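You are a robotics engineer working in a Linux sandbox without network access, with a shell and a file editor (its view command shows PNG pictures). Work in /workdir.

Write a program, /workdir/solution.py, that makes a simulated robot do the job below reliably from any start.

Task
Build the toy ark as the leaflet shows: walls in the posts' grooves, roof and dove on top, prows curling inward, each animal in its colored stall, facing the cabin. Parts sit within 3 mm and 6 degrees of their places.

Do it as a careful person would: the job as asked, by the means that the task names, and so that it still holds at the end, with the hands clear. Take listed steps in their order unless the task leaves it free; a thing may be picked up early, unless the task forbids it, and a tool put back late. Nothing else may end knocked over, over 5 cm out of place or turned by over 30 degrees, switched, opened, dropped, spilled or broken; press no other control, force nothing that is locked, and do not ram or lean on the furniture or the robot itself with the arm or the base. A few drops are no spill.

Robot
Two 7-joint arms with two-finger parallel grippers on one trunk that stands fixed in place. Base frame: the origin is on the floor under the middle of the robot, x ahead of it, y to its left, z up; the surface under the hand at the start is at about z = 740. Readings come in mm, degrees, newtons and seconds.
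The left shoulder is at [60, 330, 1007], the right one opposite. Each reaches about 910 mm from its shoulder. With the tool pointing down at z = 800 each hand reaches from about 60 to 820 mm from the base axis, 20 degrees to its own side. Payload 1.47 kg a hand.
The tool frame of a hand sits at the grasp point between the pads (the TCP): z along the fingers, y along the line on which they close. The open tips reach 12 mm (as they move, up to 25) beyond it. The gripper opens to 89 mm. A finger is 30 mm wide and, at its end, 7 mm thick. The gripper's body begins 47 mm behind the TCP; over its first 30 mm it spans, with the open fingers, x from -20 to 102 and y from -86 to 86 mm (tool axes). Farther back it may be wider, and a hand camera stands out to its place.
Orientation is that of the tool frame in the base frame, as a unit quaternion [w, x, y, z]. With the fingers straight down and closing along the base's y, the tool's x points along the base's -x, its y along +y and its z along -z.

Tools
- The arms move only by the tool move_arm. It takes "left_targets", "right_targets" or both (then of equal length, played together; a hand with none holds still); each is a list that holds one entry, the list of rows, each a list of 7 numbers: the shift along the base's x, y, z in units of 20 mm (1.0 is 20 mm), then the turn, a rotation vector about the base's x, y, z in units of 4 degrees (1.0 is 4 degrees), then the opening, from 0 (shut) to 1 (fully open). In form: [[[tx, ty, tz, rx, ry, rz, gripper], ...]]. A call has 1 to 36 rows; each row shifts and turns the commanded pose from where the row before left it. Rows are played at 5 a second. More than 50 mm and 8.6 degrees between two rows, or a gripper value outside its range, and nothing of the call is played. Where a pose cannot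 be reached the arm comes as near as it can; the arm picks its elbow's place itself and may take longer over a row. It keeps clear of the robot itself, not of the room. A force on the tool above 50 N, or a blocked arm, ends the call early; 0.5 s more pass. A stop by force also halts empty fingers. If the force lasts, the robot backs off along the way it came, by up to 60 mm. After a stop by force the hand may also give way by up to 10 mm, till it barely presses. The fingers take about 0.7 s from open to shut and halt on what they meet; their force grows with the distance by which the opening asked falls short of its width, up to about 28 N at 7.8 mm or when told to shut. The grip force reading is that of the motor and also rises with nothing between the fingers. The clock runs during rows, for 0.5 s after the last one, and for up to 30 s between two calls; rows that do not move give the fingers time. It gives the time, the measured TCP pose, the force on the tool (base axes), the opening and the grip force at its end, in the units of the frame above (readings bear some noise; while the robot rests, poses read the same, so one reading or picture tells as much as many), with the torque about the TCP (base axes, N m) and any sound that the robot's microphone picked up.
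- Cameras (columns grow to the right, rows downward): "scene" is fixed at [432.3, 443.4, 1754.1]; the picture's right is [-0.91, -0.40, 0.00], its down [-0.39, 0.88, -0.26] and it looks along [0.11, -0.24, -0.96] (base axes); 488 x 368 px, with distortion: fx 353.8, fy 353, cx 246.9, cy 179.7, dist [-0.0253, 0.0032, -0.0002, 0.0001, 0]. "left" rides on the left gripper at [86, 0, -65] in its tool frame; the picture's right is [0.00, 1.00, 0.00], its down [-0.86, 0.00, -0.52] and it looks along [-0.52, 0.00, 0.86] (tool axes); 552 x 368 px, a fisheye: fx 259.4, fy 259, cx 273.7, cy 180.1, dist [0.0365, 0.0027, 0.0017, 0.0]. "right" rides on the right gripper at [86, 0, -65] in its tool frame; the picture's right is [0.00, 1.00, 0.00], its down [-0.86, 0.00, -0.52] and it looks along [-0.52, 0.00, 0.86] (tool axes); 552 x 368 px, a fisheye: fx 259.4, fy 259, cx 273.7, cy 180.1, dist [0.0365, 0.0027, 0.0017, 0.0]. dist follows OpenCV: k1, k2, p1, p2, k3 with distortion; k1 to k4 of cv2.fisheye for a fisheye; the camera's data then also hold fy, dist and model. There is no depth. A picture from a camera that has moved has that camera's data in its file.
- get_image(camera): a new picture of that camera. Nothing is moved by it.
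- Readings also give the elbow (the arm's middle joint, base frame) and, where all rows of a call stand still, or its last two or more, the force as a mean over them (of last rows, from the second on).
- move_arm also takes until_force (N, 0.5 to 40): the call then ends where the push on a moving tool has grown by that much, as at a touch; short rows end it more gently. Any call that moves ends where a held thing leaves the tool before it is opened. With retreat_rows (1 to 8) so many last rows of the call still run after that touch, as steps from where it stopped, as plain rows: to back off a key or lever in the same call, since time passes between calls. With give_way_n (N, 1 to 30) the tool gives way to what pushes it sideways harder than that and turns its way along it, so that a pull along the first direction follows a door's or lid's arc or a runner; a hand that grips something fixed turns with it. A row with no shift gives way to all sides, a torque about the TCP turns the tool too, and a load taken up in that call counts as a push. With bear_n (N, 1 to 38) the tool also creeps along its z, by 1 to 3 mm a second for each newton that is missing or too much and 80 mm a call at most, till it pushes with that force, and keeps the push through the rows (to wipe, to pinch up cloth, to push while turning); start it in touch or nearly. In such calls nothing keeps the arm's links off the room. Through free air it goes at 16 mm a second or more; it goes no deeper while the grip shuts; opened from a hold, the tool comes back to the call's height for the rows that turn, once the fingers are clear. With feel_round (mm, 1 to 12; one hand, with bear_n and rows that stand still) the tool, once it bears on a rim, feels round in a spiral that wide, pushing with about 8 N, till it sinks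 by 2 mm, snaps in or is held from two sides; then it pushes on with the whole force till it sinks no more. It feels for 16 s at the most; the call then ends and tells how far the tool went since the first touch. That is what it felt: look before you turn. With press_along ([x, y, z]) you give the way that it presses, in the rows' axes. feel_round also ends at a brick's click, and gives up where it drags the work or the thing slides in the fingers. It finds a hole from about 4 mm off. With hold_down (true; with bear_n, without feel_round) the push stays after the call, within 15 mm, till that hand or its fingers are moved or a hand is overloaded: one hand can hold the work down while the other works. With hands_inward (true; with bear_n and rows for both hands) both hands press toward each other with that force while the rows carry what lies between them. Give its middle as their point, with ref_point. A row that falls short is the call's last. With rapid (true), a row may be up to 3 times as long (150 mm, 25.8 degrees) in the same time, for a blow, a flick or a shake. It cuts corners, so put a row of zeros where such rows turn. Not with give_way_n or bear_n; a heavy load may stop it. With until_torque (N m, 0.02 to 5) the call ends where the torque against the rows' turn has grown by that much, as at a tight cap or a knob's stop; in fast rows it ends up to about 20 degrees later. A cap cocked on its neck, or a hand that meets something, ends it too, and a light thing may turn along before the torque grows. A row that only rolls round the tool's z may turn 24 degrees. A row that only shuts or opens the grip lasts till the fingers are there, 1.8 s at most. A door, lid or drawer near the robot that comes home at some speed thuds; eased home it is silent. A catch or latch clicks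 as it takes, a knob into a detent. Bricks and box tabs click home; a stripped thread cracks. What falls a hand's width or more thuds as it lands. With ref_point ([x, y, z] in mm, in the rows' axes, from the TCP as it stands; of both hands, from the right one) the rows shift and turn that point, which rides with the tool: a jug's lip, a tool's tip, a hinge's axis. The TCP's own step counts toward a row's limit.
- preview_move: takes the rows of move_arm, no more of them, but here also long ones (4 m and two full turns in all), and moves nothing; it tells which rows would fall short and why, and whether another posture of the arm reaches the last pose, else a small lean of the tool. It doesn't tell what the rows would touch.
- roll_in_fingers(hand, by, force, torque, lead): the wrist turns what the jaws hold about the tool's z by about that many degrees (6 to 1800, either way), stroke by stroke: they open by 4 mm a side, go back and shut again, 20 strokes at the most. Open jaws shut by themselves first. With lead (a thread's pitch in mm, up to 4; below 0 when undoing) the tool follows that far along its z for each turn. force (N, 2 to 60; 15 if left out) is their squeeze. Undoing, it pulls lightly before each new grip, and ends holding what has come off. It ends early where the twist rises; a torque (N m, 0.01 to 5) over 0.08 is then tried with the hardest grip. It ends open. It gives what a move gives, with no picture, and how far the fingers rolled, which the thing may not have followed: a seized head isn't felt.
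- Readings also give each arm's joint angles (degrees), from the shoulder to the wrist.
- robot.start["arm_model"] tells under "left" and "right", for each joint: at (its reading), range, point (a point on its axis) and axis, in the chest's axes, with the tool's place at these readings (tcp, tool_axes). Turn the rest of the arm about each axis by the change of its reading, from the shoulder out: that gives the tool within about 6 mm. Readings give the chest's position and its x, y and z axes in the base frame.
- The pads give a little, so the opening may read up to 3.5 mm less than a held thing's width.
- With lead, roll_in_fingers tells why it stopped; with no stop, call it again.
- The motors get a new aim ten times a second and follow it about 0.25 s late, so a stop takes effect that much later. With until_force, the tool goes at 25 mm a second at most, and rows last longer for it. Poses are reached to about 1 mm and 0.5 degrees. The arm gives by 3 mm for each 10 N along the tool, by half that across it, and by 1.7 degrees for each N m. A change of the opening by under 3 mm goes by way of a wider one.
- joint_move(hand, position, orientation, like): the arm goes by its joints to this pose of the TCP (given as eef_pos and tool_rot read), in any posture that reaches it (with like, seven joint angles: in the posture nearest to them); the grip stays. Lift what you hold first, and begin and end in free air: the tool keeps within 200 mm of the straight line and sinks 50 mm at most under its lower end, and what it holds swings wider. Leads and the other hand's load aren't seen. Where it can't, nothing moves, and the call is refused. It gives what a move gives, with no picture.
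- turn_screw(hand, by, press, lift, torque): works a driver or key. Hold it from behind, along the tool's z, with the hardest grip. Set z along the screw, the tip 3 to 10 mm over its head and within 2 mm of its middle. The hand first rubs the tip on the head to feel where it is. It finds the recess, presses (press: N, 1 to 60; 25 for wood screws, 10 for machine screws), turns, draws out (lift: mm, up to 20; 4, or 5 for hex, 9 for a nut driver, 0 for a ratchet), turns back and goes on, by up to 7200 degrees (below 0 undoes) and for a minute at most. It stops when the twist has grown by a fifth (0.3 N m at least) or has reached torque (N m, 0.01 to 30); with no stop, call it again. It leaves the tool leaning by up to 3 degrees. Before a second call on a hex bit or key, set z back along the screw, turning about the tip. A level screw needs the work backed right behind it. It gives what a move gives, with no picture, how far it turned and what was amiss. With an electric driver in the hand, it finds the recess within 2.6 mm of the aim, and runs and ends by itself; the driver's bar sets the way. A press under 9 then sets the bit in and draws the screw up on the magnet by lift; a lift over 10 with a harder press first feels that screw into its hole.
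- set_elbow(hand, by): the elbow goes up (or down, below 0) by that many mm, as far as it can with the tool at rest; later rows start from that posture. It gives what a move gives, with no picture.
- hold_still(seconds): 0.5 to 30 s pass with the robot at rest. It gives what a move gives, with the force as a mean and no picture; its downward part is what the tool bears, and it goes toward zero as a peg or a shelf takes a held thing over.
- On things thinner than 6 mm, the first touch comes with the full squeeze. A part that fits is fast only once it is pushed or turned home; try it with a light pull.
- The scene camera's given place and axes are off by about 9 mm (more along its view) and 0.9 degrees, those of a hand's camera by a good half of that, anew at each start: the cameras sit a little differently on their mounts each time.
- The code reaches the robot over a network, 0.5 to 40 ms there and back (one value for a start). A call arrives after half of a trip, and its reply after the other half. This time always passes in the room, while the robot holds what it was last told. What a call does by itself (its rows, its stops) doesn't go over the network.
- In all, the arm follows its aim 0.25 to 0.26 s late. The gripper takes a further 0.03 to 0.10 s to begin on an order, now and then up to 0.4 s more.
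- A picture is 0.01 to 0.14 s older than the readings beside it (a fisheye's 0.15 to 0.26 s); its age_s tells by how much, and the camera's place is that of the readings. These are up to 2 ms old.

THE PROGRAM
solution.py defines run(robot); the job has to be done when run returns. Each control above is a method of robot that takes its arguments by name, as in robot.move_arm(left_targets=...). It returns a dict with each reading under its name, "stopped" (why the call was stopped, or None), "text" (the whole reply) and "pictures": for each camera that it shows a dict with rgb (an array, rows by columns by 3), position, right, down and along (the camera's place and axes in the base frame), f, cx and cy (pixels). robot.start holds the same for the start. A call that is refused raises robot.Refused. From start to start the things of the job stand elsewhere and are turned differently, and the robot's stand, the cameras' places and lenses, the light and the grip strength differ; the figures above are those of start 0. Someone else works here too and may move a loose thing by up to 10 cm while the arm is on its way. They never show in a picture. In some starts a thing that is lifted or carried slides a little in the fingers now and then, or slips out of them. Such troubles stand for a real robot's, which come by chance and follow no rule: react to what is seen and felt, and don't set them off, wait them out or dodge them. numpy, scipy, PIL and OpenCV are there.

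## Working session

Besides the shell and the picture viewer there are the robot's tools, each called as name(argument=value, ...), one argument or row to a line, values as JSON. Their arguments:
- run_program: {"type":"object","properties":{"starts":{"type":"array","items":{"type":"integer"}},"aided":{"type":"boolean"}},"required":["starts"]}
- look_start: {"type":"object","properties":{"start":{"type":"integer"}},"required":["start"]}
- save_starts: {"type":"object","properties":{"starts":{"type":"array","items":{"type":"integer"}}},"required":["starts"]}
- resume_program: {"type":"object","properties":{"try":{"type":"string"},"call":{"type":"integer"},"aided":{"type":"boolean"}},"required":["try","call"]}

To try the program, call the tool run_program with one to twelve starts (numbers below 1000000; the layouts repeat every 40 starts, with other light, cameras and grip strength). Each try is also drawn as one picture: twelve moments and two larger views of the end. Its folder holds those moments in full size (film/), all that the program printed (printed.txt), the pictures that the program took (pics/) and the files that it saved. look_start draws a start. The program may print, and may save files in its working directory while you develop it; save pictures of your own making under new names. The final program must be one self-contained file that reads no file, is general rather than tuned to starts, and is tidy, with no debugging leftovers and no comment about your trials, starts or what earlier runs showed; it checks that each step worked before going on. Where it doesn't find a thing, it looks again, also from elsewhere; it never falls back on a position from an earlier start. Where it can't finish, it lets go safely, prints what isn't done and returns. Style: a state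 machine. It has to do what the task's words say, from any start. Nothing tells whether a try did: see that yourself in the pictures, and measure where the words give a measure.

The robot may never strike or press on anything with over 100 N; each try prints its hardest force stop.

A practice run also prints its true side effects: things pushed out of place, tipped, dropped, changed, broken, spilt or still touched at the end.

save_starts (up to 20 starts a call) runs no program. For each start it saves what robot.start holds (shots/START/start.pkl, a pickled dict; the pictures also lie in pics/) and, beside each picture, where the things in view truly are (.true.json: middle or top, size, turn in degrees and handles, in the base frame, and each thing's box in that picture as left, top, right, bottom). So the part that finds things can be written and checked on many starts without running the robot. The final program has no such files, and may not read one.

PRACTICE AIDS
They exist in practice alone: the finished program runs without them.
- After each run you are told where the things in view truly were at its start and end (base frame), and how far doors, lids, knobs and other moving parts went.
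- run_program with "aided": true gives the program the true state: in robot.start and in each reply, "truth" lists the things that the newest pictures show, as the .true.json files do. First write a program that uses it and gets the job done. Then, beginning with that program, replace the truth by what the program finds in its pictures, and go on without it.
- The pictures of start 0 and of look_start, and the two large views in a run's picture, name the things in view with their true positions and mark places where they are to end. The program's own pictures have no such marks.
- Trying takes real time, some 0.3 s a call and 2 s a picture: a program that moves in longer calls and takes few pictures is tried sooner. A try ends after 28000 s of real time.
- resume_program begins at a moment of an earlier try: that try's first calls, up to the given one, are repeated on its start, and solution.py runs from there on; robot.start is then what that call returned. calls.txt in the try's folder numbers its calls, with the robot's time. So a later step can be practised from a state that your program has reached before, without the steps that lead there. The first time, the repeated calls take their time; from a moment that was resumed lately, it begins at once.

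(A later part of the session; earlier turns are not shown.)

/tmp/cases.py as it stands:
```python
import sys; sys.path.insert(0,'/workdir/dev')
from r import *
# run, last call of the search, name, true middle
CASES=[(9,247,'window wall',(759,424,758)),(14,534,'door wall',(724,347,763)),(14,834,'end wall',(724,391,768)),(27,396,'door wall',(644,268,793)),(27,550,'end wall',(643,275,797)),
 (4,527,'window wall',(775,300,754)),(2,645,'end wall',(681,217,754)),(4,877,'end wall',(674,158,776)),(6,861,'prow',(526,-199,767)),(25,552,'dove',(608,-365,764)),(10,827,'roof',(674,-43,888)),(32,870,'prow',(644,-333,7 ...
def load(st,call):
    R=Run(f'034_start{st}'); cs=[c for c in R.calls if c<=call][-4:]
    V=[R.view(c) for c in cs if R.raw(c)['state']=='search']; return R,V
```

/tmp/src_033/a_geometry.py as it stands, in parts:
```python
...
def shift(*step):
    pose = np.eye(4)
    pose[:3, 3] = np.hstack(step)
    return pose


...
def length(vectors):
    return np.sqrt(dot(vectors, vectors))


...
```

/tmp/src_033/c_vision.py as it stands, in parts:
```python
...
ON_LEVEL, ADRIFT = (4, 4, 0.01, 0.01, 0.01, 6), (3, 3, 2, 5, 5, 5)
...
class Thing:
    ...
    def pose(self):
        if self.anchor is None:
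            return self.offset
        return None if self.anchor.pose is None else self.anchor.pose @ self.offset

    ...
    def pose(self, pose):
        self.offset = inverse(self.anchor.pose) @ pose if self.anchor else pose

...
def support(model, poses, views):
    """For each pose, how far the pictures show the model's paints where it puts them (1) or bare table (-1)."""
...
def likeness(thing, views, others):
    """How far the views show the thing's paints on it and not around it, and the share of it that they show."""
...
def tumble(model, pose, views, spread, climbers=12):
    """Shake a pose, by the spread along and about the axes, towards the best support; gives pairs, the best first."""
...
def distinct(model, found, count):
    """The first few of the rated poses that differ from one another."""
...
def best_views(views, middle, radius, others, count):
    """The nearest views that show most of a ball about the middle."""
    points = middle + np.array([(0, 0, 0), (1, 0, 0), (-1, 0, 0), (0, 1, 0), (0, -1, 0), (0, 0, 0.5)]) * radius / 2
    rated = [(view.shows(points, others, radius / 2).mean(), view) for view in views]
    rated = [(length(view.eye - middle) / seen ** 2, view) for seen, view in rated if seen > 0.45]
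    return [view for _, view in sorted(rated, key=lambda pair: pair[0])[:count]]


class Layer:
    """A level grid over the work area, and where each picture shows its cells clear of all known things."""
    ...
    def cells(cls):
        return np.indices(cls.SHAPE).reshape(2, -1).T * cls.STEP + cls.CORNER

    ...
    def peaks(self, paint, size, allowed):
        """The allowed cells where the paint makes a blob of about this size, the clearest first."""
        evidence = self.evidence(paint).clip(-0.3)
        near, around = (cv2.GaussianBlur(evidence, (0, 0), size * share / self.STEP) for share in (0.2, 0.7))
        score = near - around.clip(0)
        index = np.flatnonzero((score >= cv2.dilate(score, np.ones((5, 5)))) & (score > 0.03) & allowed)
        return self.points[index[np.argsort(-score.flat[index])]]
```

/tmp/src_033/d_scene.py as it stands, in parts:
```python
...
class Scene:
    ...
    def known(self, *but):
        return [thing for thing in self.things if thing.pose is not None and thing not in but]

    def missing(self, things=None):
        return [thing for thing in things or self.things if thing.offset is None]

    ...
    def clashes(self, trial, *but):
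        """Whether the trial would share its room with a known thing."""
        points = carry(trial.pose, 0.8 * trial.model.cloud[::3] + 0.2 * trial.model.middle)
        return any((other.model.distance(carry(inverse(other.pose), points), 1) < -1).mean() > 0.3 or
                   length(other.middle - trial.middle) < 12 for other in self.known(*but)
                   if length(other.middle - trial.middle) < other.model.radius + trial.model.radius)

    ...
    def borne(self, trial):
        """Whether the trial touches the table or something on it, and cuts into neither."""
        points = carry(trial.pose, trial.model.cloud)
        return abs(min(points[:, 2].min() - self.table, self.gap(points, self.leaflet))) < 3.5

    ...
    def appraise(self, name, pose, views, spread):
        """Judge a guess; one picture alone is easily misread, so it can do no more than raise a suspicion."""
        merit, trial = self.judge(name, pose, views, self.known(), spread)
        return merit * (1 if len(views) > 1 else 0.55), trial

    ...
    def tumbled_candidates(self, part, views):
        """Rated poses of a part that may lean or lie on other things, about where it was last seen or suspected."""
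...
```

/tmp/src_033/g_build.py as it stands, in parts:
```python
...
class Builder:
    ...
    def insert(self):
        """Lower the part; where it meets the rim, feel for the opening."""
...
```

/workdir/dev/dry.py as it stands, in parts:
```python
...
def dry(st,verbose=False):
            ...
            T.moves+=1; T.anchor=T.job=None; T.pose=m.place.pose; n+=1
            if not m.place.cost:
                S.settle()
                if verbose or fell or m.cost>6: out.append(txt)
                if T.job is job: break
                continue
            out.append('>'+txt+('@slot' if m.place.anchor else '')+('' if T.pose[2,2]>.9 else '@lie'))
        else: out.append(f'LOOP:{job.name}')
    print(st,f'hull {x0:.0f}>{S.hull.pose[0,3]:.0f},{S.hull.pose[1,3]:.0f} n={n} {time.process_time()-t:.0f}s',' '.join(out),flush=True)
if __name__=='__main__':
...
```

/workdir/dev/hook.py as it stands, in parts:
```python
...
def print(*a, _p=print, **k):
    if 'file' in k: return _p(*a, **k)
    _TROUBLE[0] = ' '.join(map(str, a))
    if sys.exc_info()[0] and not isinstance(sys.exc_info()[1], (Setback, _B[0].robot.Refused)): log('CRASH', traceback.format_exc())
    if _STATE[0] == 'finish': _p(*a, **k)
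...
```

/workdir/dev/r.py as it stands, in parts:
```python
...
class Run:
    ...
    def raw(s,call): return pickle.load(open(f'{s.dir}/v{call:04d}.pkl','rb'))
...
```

View /workdir/view/a.png

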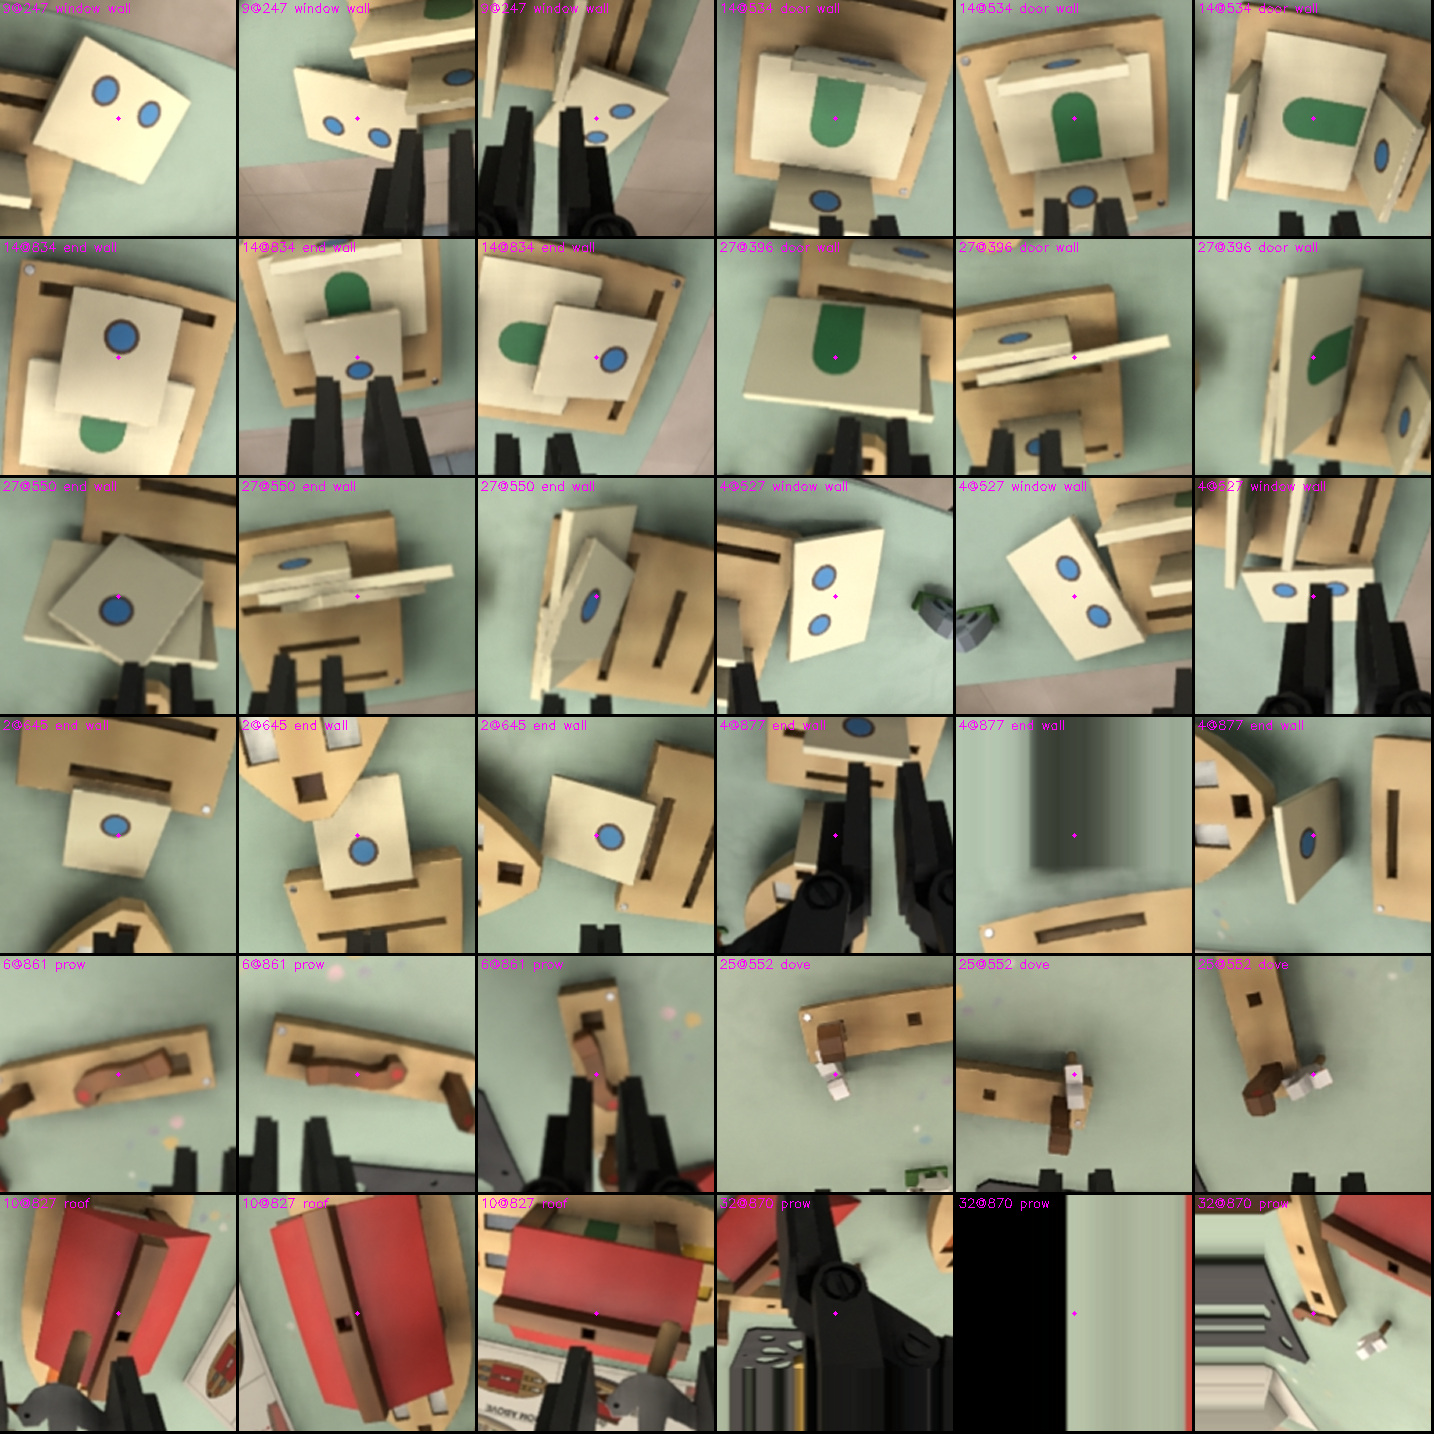

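```bash
cd /workdir; sed -n '/^class Layer/,$p' src/c_vision.py; cat > /tmp/diag.py <<'E'
exec(open('/tmp/cases.py').read())
for k in map(int,sys.argv[1:]):
    st,call,name,mid=CASES[k]; R,V=load(st,call); S=R.S; part=[p for p in S.missing() if p.name==name][0]; M=part.model; mid=np.array(mid,float)
    near=best_views(V,mid,M.radius,S.known(),4); t=time.process_time()
    if len(near)<2: print(k,name,'views',len(near)); continue
    found=tumble(M,shift(mid-M.middle),near,(2,2,2,120,120,120),30)
    rated=[]
    for p in distinct(M,found,14):
        m,T=S.appraise(name,p,near,ADRIFT); m2,T2=S.appraise(name,T.pose,near,ADRIFT); rated.append((m2,m,T2,p))
    m2,m,T,p=max(rated,key=lambda r:r[0]); pickle.dump(T.pose,open(f'/tmp/case{k}.pkl','wb'))
    print(k,st,name,len(near),f'merit {m:.2f}>{m2:.2f} like {likeness(T,near,S.known())[0]:.2f} sup {support(M,T.pose[None],near)[0]:.2f} top {found[0][0]:.2f} rank',[r[2] for r in rated].index(T),'err',(T.middle-mid).round(),'up',T.pose[2,:3],'borne',S.borne(T),'clash',S.clashes(T),'last',part.last_seen.round())
    allowed=(length(Layer.cells()-part.last_seen[:2])<180).reshape(Layer.SHAPE)
    print('    seeds',[[round(length(s-mid)) for s in Layer(V,S.table+h,[o for o in S.known() if o in S.parts]).peaks(M.paint,M.radius,allowed)[:3]] for h in (12,38,66,99)])
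    t=time.process_time(); r=S.tumbled_candidates(part,V); print('    now',[(round(m,2),round(length(x.middle-mid))) for m,x in r],f'{time.process_time()-t:.0f}s',flush=True)
E
(python /tmp/diag.py 0 1 2 3 4 5 > /tmp/o1.txt 2>&1 & python /tmp/diag.py 6 7 8 9 10 11 > /tmp/o2.txt 2>&1; wait); cat /tmp/o1.txt /tmp/o2.txt | sed 's/np.float64//g'
```

```text
class Layer:
    """A level grid over the work area, and where each picture shows its cells clear of all known things."""

    STEP, CORNER, SHAPE = 5.0, np.array([380.0, -560.0]), (128, 240)

    def __init__(self, views, height, known):
        cells = self.cells()
        self.points, self.seen = np.c_[cells, np.full(len(cells), height)], []
        for view in views:
            index = np.flatnonzero(length(self.points - view.eye) < 560)
            index = index[view.shows(self.points[index], known, -np.inf)]
            weights = (250 / length(self.points[index] - view.eye)) ** 2
            self.seen.append((view, index, view.project(self.points[index]), weights))

    @classmethod
    def cells(cls):
        return np.indices(cls.SHAPE).reshape(2, -1).T * cls.STEP + cls.CORNER

    def average(self, reading):
        total, mass = np.zeros(len(self.points)), np.full(len(self.points), 0.15)
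        for view, index, pixels, weights in self.seen:
            total[index] += weights * reading(view, pixels)
            mass[index] += weights
        return (total / mass).reshape(self.SHAPE)

    def evidence(self, paint):
        return self.average(lambda view, pixels: view.evidence(pixels, paint))

    def peaks(self, paint, size, allowed):
        """The allowed cells where the paint makes a blob of about this size, the clearest first."""
        evidence = self.evidence(paint).clip(-0.3)
        near, around = (cv2.GaussianBlur(evidence, (0, 0), size * share / self.STEP) for share in (0.2, 0.7))
        score = near - around.clip(0)
        index = np.flatnonzero((score >= cv2.dilate(score, np.ones((5, 5)))) & (score > 0.03) & allowed)
        return self.points[index[np.argsort(-score.flat[index])]]
0 9 window wall 4 merit 1.29>1.32 like 0.62 sup 0.63 top 0.68 rank 3 err [ 0. -1. -1.] up [-0.24 -0.97 -0.05] borne True clash False last [686. 376. 872.]
    seeds [[169, 29, 114], [24, 163, 119], [50, 223, 68], [141, 112, 225]]
    now [((0.78), 126), ((0.6), 230), ((0.69), 125), ((0.47), 14), ((0.94), 129), ((1.29), 1), ((0.79), 158), ((0.72), 161)] 5s
1 14 door wall 4 merit 1.19>1.48 like 0.62 sup 0.62 top 0.66 rank 5 err [-1. -2.  1.] up [0.   1.   0.02] borne True clash False last [728. 340. 846.]
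    seeds [[43, 44, 43], [40, 39, 126], [49, 53, 119], [76, 141, 178]]
    now [((0.52), 40), ((0.71), 34), ((0.66), 31), ((0.68), 38), ((0.57), 35), ((0.58), 33), ((1.08), 41), ((0.28), 30)] 5s
2 14 end wall 4 merit 0.80>1.42 like 0.76 sup 0.78 top 0.84 rank 6 err [-0. -0.  1.] up [-0.02 -0.97 -0.23] borne True clash False last [721. 315. 876.]
    seeds [[50, 55, 101], [76, 75, 44], [79, 84, 39], [90, 172, 262]]
    now [((0.51), 6), ((0.72), 13), ((0.63), 15), ((0.47), 10), ((0.66), 18), ((0.32), 42), ((0.73), 25)] 5s
3 27 door wall 3 merit 1.30>1.35 like 0.53 sup 0.67 top 0.71 rank 4 err [ 1.  4. -2.] up [0.   0.49 0.87] borne True clash False last [670. 273. 857.]
    seeds [[48, 59, 86], [33, 41, 101], [27, 44, 101], [47, 116, 154]]
    now [((0.77), 67), ((0.85), 59), ((1.21), 4), ((0.55), 53), ((0.73), 64), ((0.64), 62), ((0.81), 60), ((1.22), 4)] 4s
4 27 end wall 4 merit 0.93>0.91 like 0.26 sup 0.75 top 0.78 rank 0 err [6. 0. 2.] up [0.37 0.5  0.78] borne True clash False last [675. 269. 875.]
    seeds [[51, 95, 133], [34, 42, 75], [27, 38, 102], [43, 51, 112]]
    now [((0.86), 16), ((0.79), 13), ((0.5), 12), ((0.76), 13), ((0.71), 15), ((0.67), 37), ((0.61), 17), ((0.62), 27)] 4s
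5 4 window wall 4 merit 1.44>1.43 like 0.64 sup 0.67 top 0.70 rank 2 err [-1. -1.  1.] up [-0.06  0.97  0.25] borne True clash False last [682. 302. 857.]
    seeds [[18, 168, 145], [25, 163, 142], [57, 141, 144], [117, 228, 146]]
    now [((0.28), 24), ((0.14), 25), ((0.21), 21), ((0.29), 20), ((0.25), 20), ((0.27), 17), ((0.35), 20), ((0.41), 45)] 4s
6 2 end wall 4 merit 1.36>1.40 like 0.74 sup 0.81 top 0.83 rank 5 err [-3. -1. -0.] up [-0.01  0.94  0.34] borne True clash False last [676. 217. 753.]
    seeds [[23, 137, 26], [29, 31, 116], [55, 120, 73], [93, 105, 116]]
    now [((0.41), 11), ((0.8), 8), ((0.51), 8), ((0.41), 13), ((0.33), 15), ((0.3), 18), ((0.9), 5), ((0.47), 12)] 5s
7 4 end wall 2 merit 0.97>1.63 like 0.79 sup 0.80 top 0.92 rank 6 err [0. 0. 0.] up [-0.   -0.02  1.  ] borne True clash False last [674. 139. 876.]
    seeds [[26, 72, 155], [18, 14, 73], [33, 125, 159], [136, 107, 68]]
    now [((0.49), 23), ((0.66), 19), ((0.74), 34), ((0.91), 46), ((0.82), 16), ((0.67), 20), ((0.69), 6), ((0.6), 17)] 4s
8 6 prow 4 merit 0.99>1.13 like 0.82 sup 0.92 top 0.95 rank 8 err [-4.  1.  2.] up [-0.11 -0.89 -0.43] borne False clash False last [ 486. -201.  844.]
    seeds [[48, 18, 61], [38, 12, 50], [202, 164, 152], [179, 163, 184]]
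    now [((1.02), 5), ((0.95), 10), ((0.97), 16), ((0.98), 15), ((0.89), 13), ((1.25), 23), ((1.33), 20), ((0.88), 7)] 4s
9 25 dove 4 merit 1.48>1.51 like 0.64 sup 0.66 top 0.74 rank 9 err [-0. -2.  0.] up [0.31 0.02 0.95] borne True clash False last [ 602. -357.  830.]
    seeds [[157, 16, 156], [17, 136, 152], [166, 136, 149], [159, 155, 183]]
    now [((0.98), 18), ((0.85), 17), ((0.87), 18), ((0.87), 18), ((0.82), 22), ((0.82), 18), ((0.65), 17), ((0.87), 15)] 4s
10 10 roof 4 merit 1.63>1.63 like 0.79 sup 0.69 top 0.75 rank 10 err [ 0. -0. -0.] up [-0.08 -0.02  1.  ] borne True clash False last [675. -51. 883.]
    seeds [[139, 169, 216], [112, 145, 188], [83, 117], [50, 84]]
    now [((0.53), 52), ((0.62), 61), ((0.82), 59), ((0.35), 67), ((0.79), 67), ((0.79), 50), ((0.45), 59)] 5s
11 prow views 1
```

```bash
cd /workdir; awk -F'[][ ]+' '$2>=744 && $2<=815' runs/034_start10/log.txt | sed 's/  */ /g' | grep -v "ROAD\|SKIM" | cut -c1-150 | head -60; echo; grep -E "=====|confirm release|INJECT|missing" runs/034_start6/log.txt | sed 's/  */ /g' | cut -c1-150 | head -24; cat > /tmp/v6.py <<'E'
import sys; sys.path.insert(0,'/workdir/dev')
from r import *
R=Run('034_start6'); last=None
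for c in R.calls:
    if c>480: break
    d=R.raw(c); e=[tuple(np.round(t['centre']).astype(int).tolist()) for t in d['truth'] or [] if 'elephant' in t['name']]
    if e!=last and e: print(c,d['state'],e)
    last=e or last
E
python /tmp/v6.py | tail -22
```

```text
[744 1214] FOUND dove [502.5 247. 746.5] yaw -141.5 up [ 0.62 -0.78 -0. ] 1.41 False TRUE [ 0.4 -0.8 -0.5] yaw 1 tilt 90 mine tilt 90
[744 1214] search cpu 14 missing []
[744 1214] ===== left dove [502.5 247. 746.5] yaw -141.5 up [ 0.62 -0.78 -0. ] cost 14.2 lean 45 44 -> [677. -52. 894.] ROUGH up [-0. -0. 1.] tool [ -
[750 1249] confirm approach dove True 1.74 [ 0.25 -0. 0.43 0. -0.32 -0. ] TRUE [ 0.2 -0.4 -0.5] yaw 0 tilt 90
[754 1257] picked w 38.6 of 37.5 dev [-1.44 0. -1.3 -0. 0.08 -0. ]
[754 1257] state measure
[773 1284] measured [-6.37 0.45 0.14 -0.26 10.49 -0.37] vs injected TRUE [0. 0.1 0.5] yaw 0 tilt 46 mine tilt 46 cpu 0.5
[778 1297] confirm align roof True 1.69 [-0.21 -0.62 -0.04 0.95 -0.18 0.63] TRUE [ 0.5 0.2 -0.3] yaw 179 tilt 0
[782 1302] glide True [-0.37 0.07 -1.99 0.17 0.37 -0.08] [ 0.1 -0.1 0.3]
[783 1305] rub 1.0 [ 0.25 0.12 -14.98 0.43 0.26 -0.1 ] [-0.4 -0.5 3. ]
[784 1306] glide False [ 0.26 0.05 -15.16 0.47 0.25 -0.1 ] [1.1 0.3 3.3]
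[785 1307] glide True [ 1.02 -0.55 -16.75 0.21 -0.26 -0.09] [ 0.1 -0.3 2.1]
[785 1307] state withdraw
[786 1308] state measure
[805 1333] measured [-4.78 0.92 2.43 0.65 7.38 1.89] vs injected TRUE [-0.2 -0. 0.8] yaw -1 tilt 46 mine tilt 47 cpu 0.4
[812 1345] confirm align roof False 0.42 [-0. 0. 0. 0. 0. 0.] TRUE [-1.5 8.2 4.7] yaw 179 tilt 4
[812 1345] SETBACK in align align: the roof is not seen where it was
[812 1345] state recover
[814 1347] state search

[78 113] survey cpu 20 missing []
[78 113] ===== left elephant [817.9 212.7 739.7] yaw 60.5 up [-0. 0. 1.] cost 8.9 lean 24 24 -> [ 464. -300. 740.] STOP ROUGH up [0. 0. 1.] tool [ 1. 
[139 217] search cpu 8 missing []
[139 217] ===== left giraffe [787.5 51.2 739.7] yaw -47.8 up [ 0. -0. 1.] cost 8.6 lean 24 24 -> [544. 330. 740.] STOP up [0. 0. 1.] tool [-11. -0. 64
[188 306] confirm release giraffe True 1.75 [ 0.51 0.23 0. -0. 0. 0.46] TRUE [-0.3 -0.5 0.3] yaw -0 tilt 0
[188 306] ===== left elephant [475.8 149.7 739.7] yaw -12.5 up [0. 0. 1.] cost 0.9 lean 0 0 -> [683. 53. 787.] up [-0. -0. 1.] tool [-6. -0. 44.]
[210 342] confirm release elephant True 1.41 [-0.91 -0.33 -0.02 -0.67 -0.54 -0.08] 
[210 342] ===== right elephant [ 483.3 -303.7 747.9] yaw -26.7 up [ 0.45 0.89 -0.02] cost 22.9 lean 11 11 -> [ 485. -323. 748.] STOP ROUGH up [ 0. -1.
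[267 429] search cpu 7 missing []
[267 429] ===== left elephant [ 493.6 -284.6 759.6] yaw 122.8 up [-0.54 0.84 0.07] cost 16.0 lean 38 48 -> [490. 116. 740.] STOP up [0. 0. 1.] tool [-
[303 490] search cpu 5 missing ['elephant']
[342 544] search cpu 10 missing ['elephant']
[380 610] search cpu 13 missing ['elephant']
[380 610] ===== left giraffe [547.2 36.8 739.7] yaw -33.4 up [ 0. -0. 1.] cost 1.2 lean 0 0 -> [687. 245. 787.] up [0. 0. 1.] tool [-11. -0. 48.]
[403 666] confirm release giraffe True 1.56 [-0.02 0.63 0.01 0.3 -0.19 -0.23] 
[403 666] ===== left giraffe [544.5 330. 739.7] yaw 30.5 up [0. 0. 1.] cost 1.7 lean 12 12 -> [645. 245. 787.] up [0. 0. 1.] tool [-14. -0. 51.]
[426 710] confirm release giraffe True 1.63 [-0.69 0.7 -0.01 -0.02 -0.09 0.07] TRUE [ 0.5 -0. -0.2] yaw 0 tilt 0
[426 710] ===== right lion [ 550.3 -108.3 739.7] yaw 172.8 up [ 0. -0. 1.] cost 1.4 lean 12 12 -> [682. 4. 787.] up [-0. -0. 1.] tool [-3. -0. 44.]
[442 736] INJECT slip at [ 548. -107. 826.] 0
[466 770] search cpu 21 missing ['elephant']
[505 840] search cpu 8 missing ['elephant']
[543 904] search cpu 13 missing ['elephant']
[543 904] ===== left lion [542. 185.5 739.7] yaw 160.4 up [-0. -0. 1.] cost 1.4 lean 12 12 -> [682. 4. 787.] up [-0. -0. 1.] tool [ 3. -0. 44.]
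[570 961] confirm release lion True 1.74 [-0.84 -0.49 -0.02 -0.31 -1.29 0.15] 
342 search [(284, -11, 8)]
```

```bash
cd /workdir && cp /tmp/final_033.py solution.py && wc -l src/*.py solution.py && diff -r src /tmp/src_033 | head -120
```

```text
   261 src/a_geometry.py
   136 src/b_models.py
   434 src/c_vision.py
   338 src/d_scene.py
   208 src/e_arm.py
   318 src/f_plan.py
   395 src/g_build.py
  2093 solution.py
  4183 total
diff -r src/f_plan.py /tmp/src_033/f_plan.py
60,62c60,62
<     model, leaning, found = MODELS[name], name in WALLS and 0.15 < abs(up[1]) < 0.75, []
<     axis = Y if leaning else min((Y, X, Z), key=lambda direction: abs(direction @ up) // 0.4)
<     up = unit(up - axis * (axis @ up))
---
>     model, found = MODELS[name], []
>     axis = min((Y, X, Z), key=lambda direction: abs(direction @ up) // 0.4)
>     leaning, up = name in WALLS and 0.15 < abs(up[1]) < 0.7, unit(up - axis * (axis @ up))
147,148c147,148
<             firm = 0 if part.name in ("post", "roof", *WALLS) else 45 if abs(part.pose[2, 1]) > 0.5 else 12
<             rests = [rest for rest in model.rests if rest[2, 2] > 0.9 or model.tipping(rest) > firm]
---
>             rests = [rest for rest in model.rests if rest[2, 2] > 0.9 or abs(rest[2, 1]) > 0.9 or
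>                      part.name in ("post", "roof", *WALLS)]
260c260
<         skin, normals = carry(part.pose, model.skin[:, 0]), model.skin[:, 1] @ part.pose[:3, :3].T
---
>         tops = carry(part.pose, model.skin[model.skin[:, 1] @ part.pose[2, :3] > 0.7, 0])
267,268c267
<             tops = skin[(normals[:, 2] > 0.7) & (normals @ unit(pull) < 0.15)]
<             if min(gaps) < min(gaps[0], 1) - 1.5 or not len(tops):
---
>             if min(gaps) < min(gaps[0], 1) - 1.5:
```

```bash
cd /workdir && cat src/d_scene.py
```

```text
# ------------------------------------------------------------------ what stands where

STOCK = {"post": 4, "door wall": 1, "window wall": 1, "end wall": 2, "elephant": 2, "giraffe": 2, "lion": 2,
         "sheep": 2, "prow": 2, "roof": 1, "dove": 1}
WALLS = ("door wall", "window wall", "end wall")
CONVINCING = 1.0
HOVER = 65.0


class Job(NamedTuple):
    """A part's seat on the hull (the dove's: on the roof), how deep it goes in, and what must be there before."""
    name: str
    x: float
    y: float
    yaw: float
    rim: float
    depth: float
    needs: tuple = ()


JOBS = [*(Job("post", x, y, yaw, DECK, POST_DEPTH) for x, y, yaw in POST_SOCKETS),
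        *(Job(name, x, y, yaw, DECK + CABIN, CABIN, ("post",)) for name, x, y, yaw in (
            ("window wall", 0, 36, 0), ("door wall", 0, -36, 0), ("end wall", 55, 0, 90), ("end wall", -55, 0, 90))),
        *(Job(name, x, y, 180 if x > 0 else 0, DECK, STALL_DEPTH)
          for name, (x, _) in STALLS.items() for y in (STALL_ROW, -STALL_ROW)),
        Job("prow", PROW_END, 0, 0, DECK, PROW_DEPTH), Job("prow", -PROW_END, 0, 180, DECK, PROW_DEPTH),
        Job("roof", 0, 0, 0, DECK + CABIN, PLUG_DEPTH, ("post", *WALLS)),
        Job("dove", 0, 0, 0, RIDGE, PEG_DEPTH, ("roof",))]


class Place(NamedTuple):
    """A pose for a part, in the frame of the thing that takes it this deep (None: on the table)."""
    offset: np.ndarray
    anchor: Thing = None
    depth: float = 0.0
    cost: float = 0.0

    @property
    def pose(self):
        return self.anchor.pose @ self.offset if self.anchor else self.offset

    @property
    def rise(self):
        return max(HOVER, self.depth + 20)

    def holds(self, part, millimetres=3.0, degrees=6.0):
        return (length(carry(self.pose, part.model.middle) - part.middle) < millimetres and
                length(twist(self.pose, part.pose)) < degrees)


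def separation(first, second):
    """The least distance between two things, seen from above."""
    first, second = (carry(thing.pose, thing.model.cloud)[:, :2] for thing in (first, second))
    return cKDTree(second).query(first)[0].min()


class Scene:
    def __init__(self):
        self.hull, self.leaflet, self.rack, self.holder = map(Thing, ("hull", "leaflet", "full rack", "holder"))
        self.parts = [Thing(name) for name, count in STOCK.items() for _ in range(count)]
        self.things = [self.hull, self.leaflet, self.rack, self.holder] + self.parts
        self.table, self.highest, self.suspect = 740.0, 840.0, None
        self.tabletop, self.bare = np.ones(Layer.SHAPE, bool), np.zeros(Layer.SHAPE)

    def known(self, *but):
        return [thing for thing in self.things if thing.pose is not None and thing not in but]

    def missing(self, things=None):
        return [thing for thing in things or self.things if thing.offset is None]

    def loose(self, *but):
        return [part for part in self.known(*but) if part in self.parts and part.anchor is None]

    def top(self):
        """The height above which nothing on the table is in the way."""
        standing = [thing for thing in self.known(self.leaflet) if not isinstance(thing.anchor, Arm)]
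        self.highest = max([self.highest] + [carry(thing.pose, thing.model.corners)[:, 2].max() for thing in standing])
        return self.highest

    def open_jobs(self):
        return [job for job in JOBS if not any(part.job is job for part in self.parts)]

    def ready_jobs(self):
        waiting = {job.name for job in self.open_jobs()}
        return [job for job in self.open_jobs() if not waiting & set(job.needs)]

    def settle(self):
        """Count each part that sits in a seat of its kind, and no other, as doing that job."""
        for part in self.parts:
            if part.pose is not None and not isinstance(part.anchor, Arm):
                part.job, seats = None, [(job, seat) for job in self.open_jobs() + [part.job] if job and
                                         job.name == part.name for seat in self.seats(job)]
                part.job, seat = next((pair for pair in seats if pair[1].holds(part)), (None, None))
                part.attach(seat and seat.anchor)

    def seats(self, job):
        """The job's place; for a part that is the same from both sides, also turned round."""
        anchor = next(part for part in self.parts if part.name == "roof") if job.name == "dove" else self.hull
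        if anchor.pose is None:
            return []
        back = 180 if job.name == "dove" and anchor.pose[:3, 0] @ self.hull.pose[:3, 0] < 0 else 0
        return [Place(flat(job.x, job.y, job.rim - job.depth, job.yaw + back + yaw), anchor, job.depth)
                for yaw in ((0, 180) if job.name in (*WALLS, "roof") else (0,))]

    def neighbours(self, thing, point):
        """The other parts about a point that could make way, the nearest first."""
        if thing in self.parts and self.aboard(thing):
            near = [part for part in self.known(thing) if part.job and part.name in (*STALLS, *WALLS, "prow")]
        else:
            near = [part for part in self.loose(thing) if part.name not in WALLS]
        near = [(length((part.middle - point)[:2]), part) for part in near]
        return [part for distance, part in sorted(near, key=lambda pair: pair[0]) if distance < 135]

    def over_deck(self, points):
        points = carry(inverse(self.hull.pose), points)
        return (points[:, 2] > DECK - 5) & (self.hull.model.distance(points * (X + Y) + 39 * Z, 12) < 10)

    def aboard(self, part):
        return self.over_deck([part.middle])[0]

    def room(self, part, reserved=()):
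        """For each cell of the table, how far it is from everything but the part."""
        taken = np.vstack([*reserved, *(carry(thing.pose, thing.model.cloud) for thing in self.known(part))])
        return np.minimum(cKDTree(taken[:, :2]).query(Layer.cells())[0], self.bare.ravel() + 15)

    def free_spots(self, part, radius, reserved):
        """Well spread spots of bare table before the hull, with the room to spare around a part of this radius."""
        cells, room = Layer.cells(), self.room(part, reserved) - radius
        usable = (room > 0) & (self.bare.ravel() > radius + 5) & (cells[:, 0] < self.hull.pose[0, 3] - 30)
        usable &= length(cells - part.middle[:2]) > 40
        spots = []
        while usable.any() and len(spots) < 16:
            best = np.argmax(np.where(usable, np.minimum(room, 50) - np.abs(cells[:, 1]) / 15, -np.inf))
            spots.append((cells[best], room[best]))
            usable &= length(cells - cells[best]) > 55
        return spots

    def slots(self, name, on_end=False):
        """Where the rack or the holder can take such a part, also standing on an end if asked."""
        if name in WALLS and self.rack.pose is not None:
            rests = [rest for rest in MODELS[name].rests if rest[2, 2] > 0.9 or on_end and abs(rest[2, 0]) > 0.9]
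            return [(self.rack, self.rack.pose @ flat(0, y, SLOT_FLOOR, yaw) @ rest) for y, long in RACK_SLOTS
                    if (long < 80) == (name == "end wall") for rest in rests for yaw in (0, 180)[:1 + on_end]
                    if np.ptp(carry(rest, MODELS[name].corners)[:, 0]) < long]
        if name in ("prow", "dove") and self.holder.pose is not None:
            return [(self.holder, self.holder.pose @ flat(x, 0, SLOT_FLOOR, yaw)) for x, wide in HOLDER_SLOTS
                    for yaw in (0, 90, 180, 270) if (wide > 12) == (name == "prow")]
        return []

    def clashes(self, trial, *but):
        """Whether the trial would share its room with a known thing."""
        points = carry(trial.pose, 0.8 * trial.model.cloud[::3] + 0.2 * trial.model.middle)
        return any((other.model.distance(carry(inverse(other.pose), points), 1) < -1).mean() > 0.3 or
                   length(other.middle - trial.middle) < 12 for other in self.known(*but)
                   if length(other.middle - trial.middle) < other.model.radius + trial.model.radius)

    def gap(self, points, *but):
        """How far the points stay clear of all known things, up to 5 mm; below zero they cut into one."""
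        return min(other.model.distance(carry(inverse(other.pose), points), 5).min() for other in self.known(*but))

    def borne(self, trial):
        """Whether the trial touches the table or something on it, and cuts into neither."""
        points = carry(trial.pose, trial.model.cloud)
        return abs(min(points[:, 2].min() - self.table, self.gap(points, self.leaflet))) < 3.5

    def judge(self, name, pose, views, others, spread, turning=True):
        """Fit a pose, and those turned from it that look alike, to the edges; gives the best one's merit and thing."""
        model, rated = MODELS[name], []
        close = min(length(view.eye - carry(pose, model.middle)) for view in views) < 220
        for yaw in (0, *(model.turns if turning else ())):
            trial = Thing(name, pose @ flat(*model.middle, yaw) @ shift(-model.middle), spread)
            share, count = refine(trial, views, others, spread, spans=COARSE if close or model.radius > 80 else FINE)
            rated.append((share, count, likeness(trial, views, others)[0], trial))
            if share + rated[0][2] < CONVINCING - 0.45 and not yaw:
                break
        share, _, paint, best = max(rated, key=lambda r: (r[0] - 0.5) * r[1] / rated[0][1] + r[2])
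        if name == "post" and share + paint > CONVINCING - 0.45:
            ends = [np.eye(4)] + [shift(2 * model.middle + foot * Z) @ turn(X, 180)
                                  for foot in (0, POST_DEPTH) if best.pose[2, 2] < 0.9]
            ways = [Thing(name, best.pose @ end @ turn(Z, yaw), spread) for end in ends for yaw in range(0, 360, 90)]
            best = max(ways, key=lambda trial: contrast(trial, views, others) + 2.5 * (trial is ways[0]))
            share, _ = refine(best, views, others, spread)
        return share + paint, best

    def appraise(self, name, pose, views, spread):
        """Judge a guess; one picture alone is easily misread, so it can do no more than raise a suspicion."""
        merit, trial = self.judge(name, pose, views, self.known(), spread)
        return merit * (1 if len(views) > 1 else 0.55), trial

    def confirm(self, thing, views):
        """Whether the views leave the thing near its pose, which they then improve."""
        others = self.known(thing)
        if likeness(thing, views, others)[1] < min(0.2, (35 / thing.model.radius) ** 2):
            return True
        merit, trial = self.judge(thing.name, thing.pose, views, others, thing.play, False)
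        if merit > CONVINCING - 0.3:
            thing.pose = trial.pose
        return merit > CONVINCING - 0.3

    def examine(self, part, views):
        """See whether a part that was seated is still there, and whether it is raised, tipped or turned round."""
        others, pose = self.known(part), part.pose
        near = best_views(views, part.middle, part.model.radius, others, 4)
        if not near or likeness(part, near, others)[1] < 0.2:
            return
        tipped = [pose @ shift(3 * Z) @ turn(tip) for tip in (0 * Y, 9 * Y, -9 * Y, 12 * X, -12 * X)]
        turned = [pose @ turn(Z, 180)] if part.name in STALLS else []
        share, best = best_fit(part.name, [pose, *tipped, *turned], near, others, ADRIFT)
        if share < 0.47 or share + likeness(best, near, others)[0] < CONVINCING - 0.3:
            part.lose()
        elif not Place(pose).holds(best) and share > best_fit(part.name, [pose], near, others, SEATED)[0] + 0.08:
            part.pose, part.play = best.pose, ADRIFT

    def notice_gaps(self, view):
        """Give up the poses of nearby things where the view shows bare table instead."""
        for thing in self.loose():
            if length(thing.middle - view.eye) < 330:
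                score, share = likeness(thing, [view], self.known(thing))
                if score < -0.25 and share > 0.5:
                    thing.lose()

    def unprop(self, part):
        """Give up the poses of fallen parts that lean on this one, as it is about to be lifted."""
        for other in self.loose(part):
            points = carry(inverse(part.pose) @ other.pose, other.model.cloud)
            if other.play == ADRIFT and part.model.distance(points, 4).min() < 4:
                other.lose()

    def adopt(self, rated, least):
        """Give the best of the rated poses to the things that are missing; says whether any was taken."""
        before = len(self.missing())
        for merit, trial in sorted(rated, key=lambda pair: -pair[0]):
            wanted = [thing for thing in self.missing() if thing.name == trial.name]
            if merit > least and wanted and not self.clashes(trial):
                wanted[0].pose, wanted[0].play = trial.pose, trial.play
        return len(self.missing()) < before

    def candidates(self, things, views, height, fallen=False, floor=0.0):
        """Rated poses of the missing ones among the things, from blobs of their paint at a height above a floor."""
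        names, rated = [thing.name for thing in things if thing.offset is None], []
        layer = Layer(views, self.table + floor + height, self.known(floor and self.hull)) if names else None
        for name in sorted(set(names)):
            model, count = MODELS[name], names.count(name) + 3
            allowed = self.over_deck(layer.points).reshape(Layer.SHAPE) if floor else self.tabletop
            seeds = list(layer.peaks(model.paint, model.radius, allowed)[:count])
            seeds += [thing.last_seen for thing in things if thing.name == name and thing.offset is None
                      and thing.last_seen is not None and not (fallen or floor)]
            if name == "sheep" and not fallen:
                seeds += list(Layer(views, self.table + 6, self.known()).peaks(GREEN, 20, allowed)[:count])
            for seed in seeds:
                near = best_views(views, seed, model.radius, self.known(), 5)
                rests = [rest for rest in (model.rests[1:] if fallen else model.rests[:1])
                         if carry(rest, model.corners)[:, 2].max() > height - 3 or not fallen]
                found = guesses(model, rests, np.r_[seed[:2], self.table + floor], near) if near and rests else []
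                rated += [self.appraise(name, pose, near, ON_LEVEL)
                          for score, pose in found if score > 0.2 and not self.clashes(Thing(name, pose))]
        return rated

    def search(self, things, views, height, least=CONVINCING):
        """Look for things that stand on the table."""
        while self.adopt(self.candidates(things, views, height), least):
            pass

    def slot_candidates(self, views):
        """Rated poses of the missing parts in the rack and the holder."""
        rated, tilts = [], (0, 5, -5) if len(self.missing(self.parts)) < 6 else (0,)
        for name in sorted({part.name for part in self.missing(self.parts)}):
            for _, pose in self.slots(name):
                near = best_views(views, carry(pose, MODELS[name].middle), 20, self.known(), 6)
                for tilt in tilts if near and not self.clashes(Thing(name, pose)) else ():
                    merit, trial = self.judge(name, pose @ turn(X, tilt), near, self.known(), IN_SLOT, False)
                    rated.append((merit + 0.2, trial))
        return rated

    def tumbled_candidates(self, part, views):
        """Rated poses of a part that may lean or lie on other things, about where it was last seen or suspected."""
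        model, known, found = part.model, self.known(), []
        allowed = np.any([length(Layer.cells() - spot[:2]) < radius for spot, radius in (
            (part.last_seen, 180), (self.suspect, 60)) if spot is not None], 0).reshape(Layer.SHAPE)
        for height in (12, 38, DECK + 12, DECK + 45):
            layer = Layer(views, self.table + height, [other for other in known if other in self.parts])
            for seed in layer.peaks(model.paint, model.radius, allowed)[:3]:
                near = best_views(views, seed, model.radius, known, 4)
                if len(near) > 1:
                    found += tumble(model, shift(seed - model.middle), near, (7, 7, 9, 120, 120, 120))
        found = [guess for guess in sorted(found, key=lambda guess: -guess[0])
                 if guess[0] > 0.3 and not self.clashes(Thing(part.name, guess[1]))]
        return [self.appraise(part.name, pose, near, ADRIFT) for pose in distinct(model, found, 8)
                if (near := best_views(views, carry(pose, model.middle), model.radius, known, 5))]

    def search_parts(self, views, least=CONVINCING):
        """Look for the missing parts in the slots, standing on the table, lying on it, and lying anyhow."""
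        while self.adopt(self.slot_candidates(views), CONVINCING + 0.3):
            pass
        standing = [part for part in self.parts if part.name not in WALLS]
        while self.missing(self.parts):
            rated = self.slot_candidates(views) + self.candidates(standing, views, 28)
            if self.adopt(rated, CONVINCING + 0.25):
                continue
            strays = [part for part in self.missing(self.parts) if part.last_seen is not None]
            for height in (8, 28):
                rated += self.candidates(self.parts, views, height, fallen=True)
                rated += self.candidates(strays, views, height, fallen=True, floor=DECK)
            rated += [(merit - 0.08, trial) for part in strays for merit, trial in self.tumbled_candidates(part, views)
                      if self.borne(trial)]
            if not self.adopt(rated, least):
                rated = [pair for pair in rated if pair[0] > CONVINCING - 0.35 and not self.clashes(pair[1])]
                self.suspect = max(rated, key=lambda pair: pair[0])[1].middle if rated else None
                break

    def search_fixtures(self, views):
        """With the hull found: the table's extent, the leaflet behind the hull, the rack and the holder."""
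        bare = cv2.morphologyEx((Layer(views, self.table, []).evidence(TABLE) > 0.45).astype("u1"),
                                cv2.MORPH_OPEN, np.ones((5, 5)))
        if bare.any():
            left, top, wide, _ = cv2.boundingRect(bare)
            self.tabletop[:] = False
            self.tabletop[max(top - 2, 0):, max(left - 2, 0):left + wide + 2] = True
        if self.leaflet.pose is None:
            model, start = self.leaflet.model, shift(self.hull.pose[:2, 3], self.table)
            steps = itertools.product(range(60, 300, 20), range(-240, 241, 40), (-12, 0, 12))
            poses = moved(start, start[:3, 3], list(steps))
            near = best_views(views, start[:3, 3] + 160 * X, 150, [], 6)
            score, pose = climb(model, poses[support(model, poses, near).argmax()], near, 22, 6, 8)
            if score > 0.3:
                self.leaflet.pose = pose
        self.search([self.rack], views, 45, 0.7)
        self.search([self.holder], views, 20, 0.7)
        if self.rack.pose is not None:
            self.rack.model = MODELS["rack"]

    def map_table(self, views):
        """For each cell of the table, how far it is to the table's edge or to something unknown."""
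        layer = Layer(views, self.table, self.known())
        clutter = layer.average(lambda view, pixels: 1 - view.evidence(pixels, TABLE).clip(0)) > 0.65
        clutter = cv2.morphologyEx(clutter.astype("u1"), cv2.MORPH_OPEN, np.ones((5, 5))) | ~self.tabletop
        self.bare = Layer.STEP * cv2.distanceTransform(np.pad(1 - clutter, 1), cv2.DIST_L2, 5)[1:-1, 1:-1]
```

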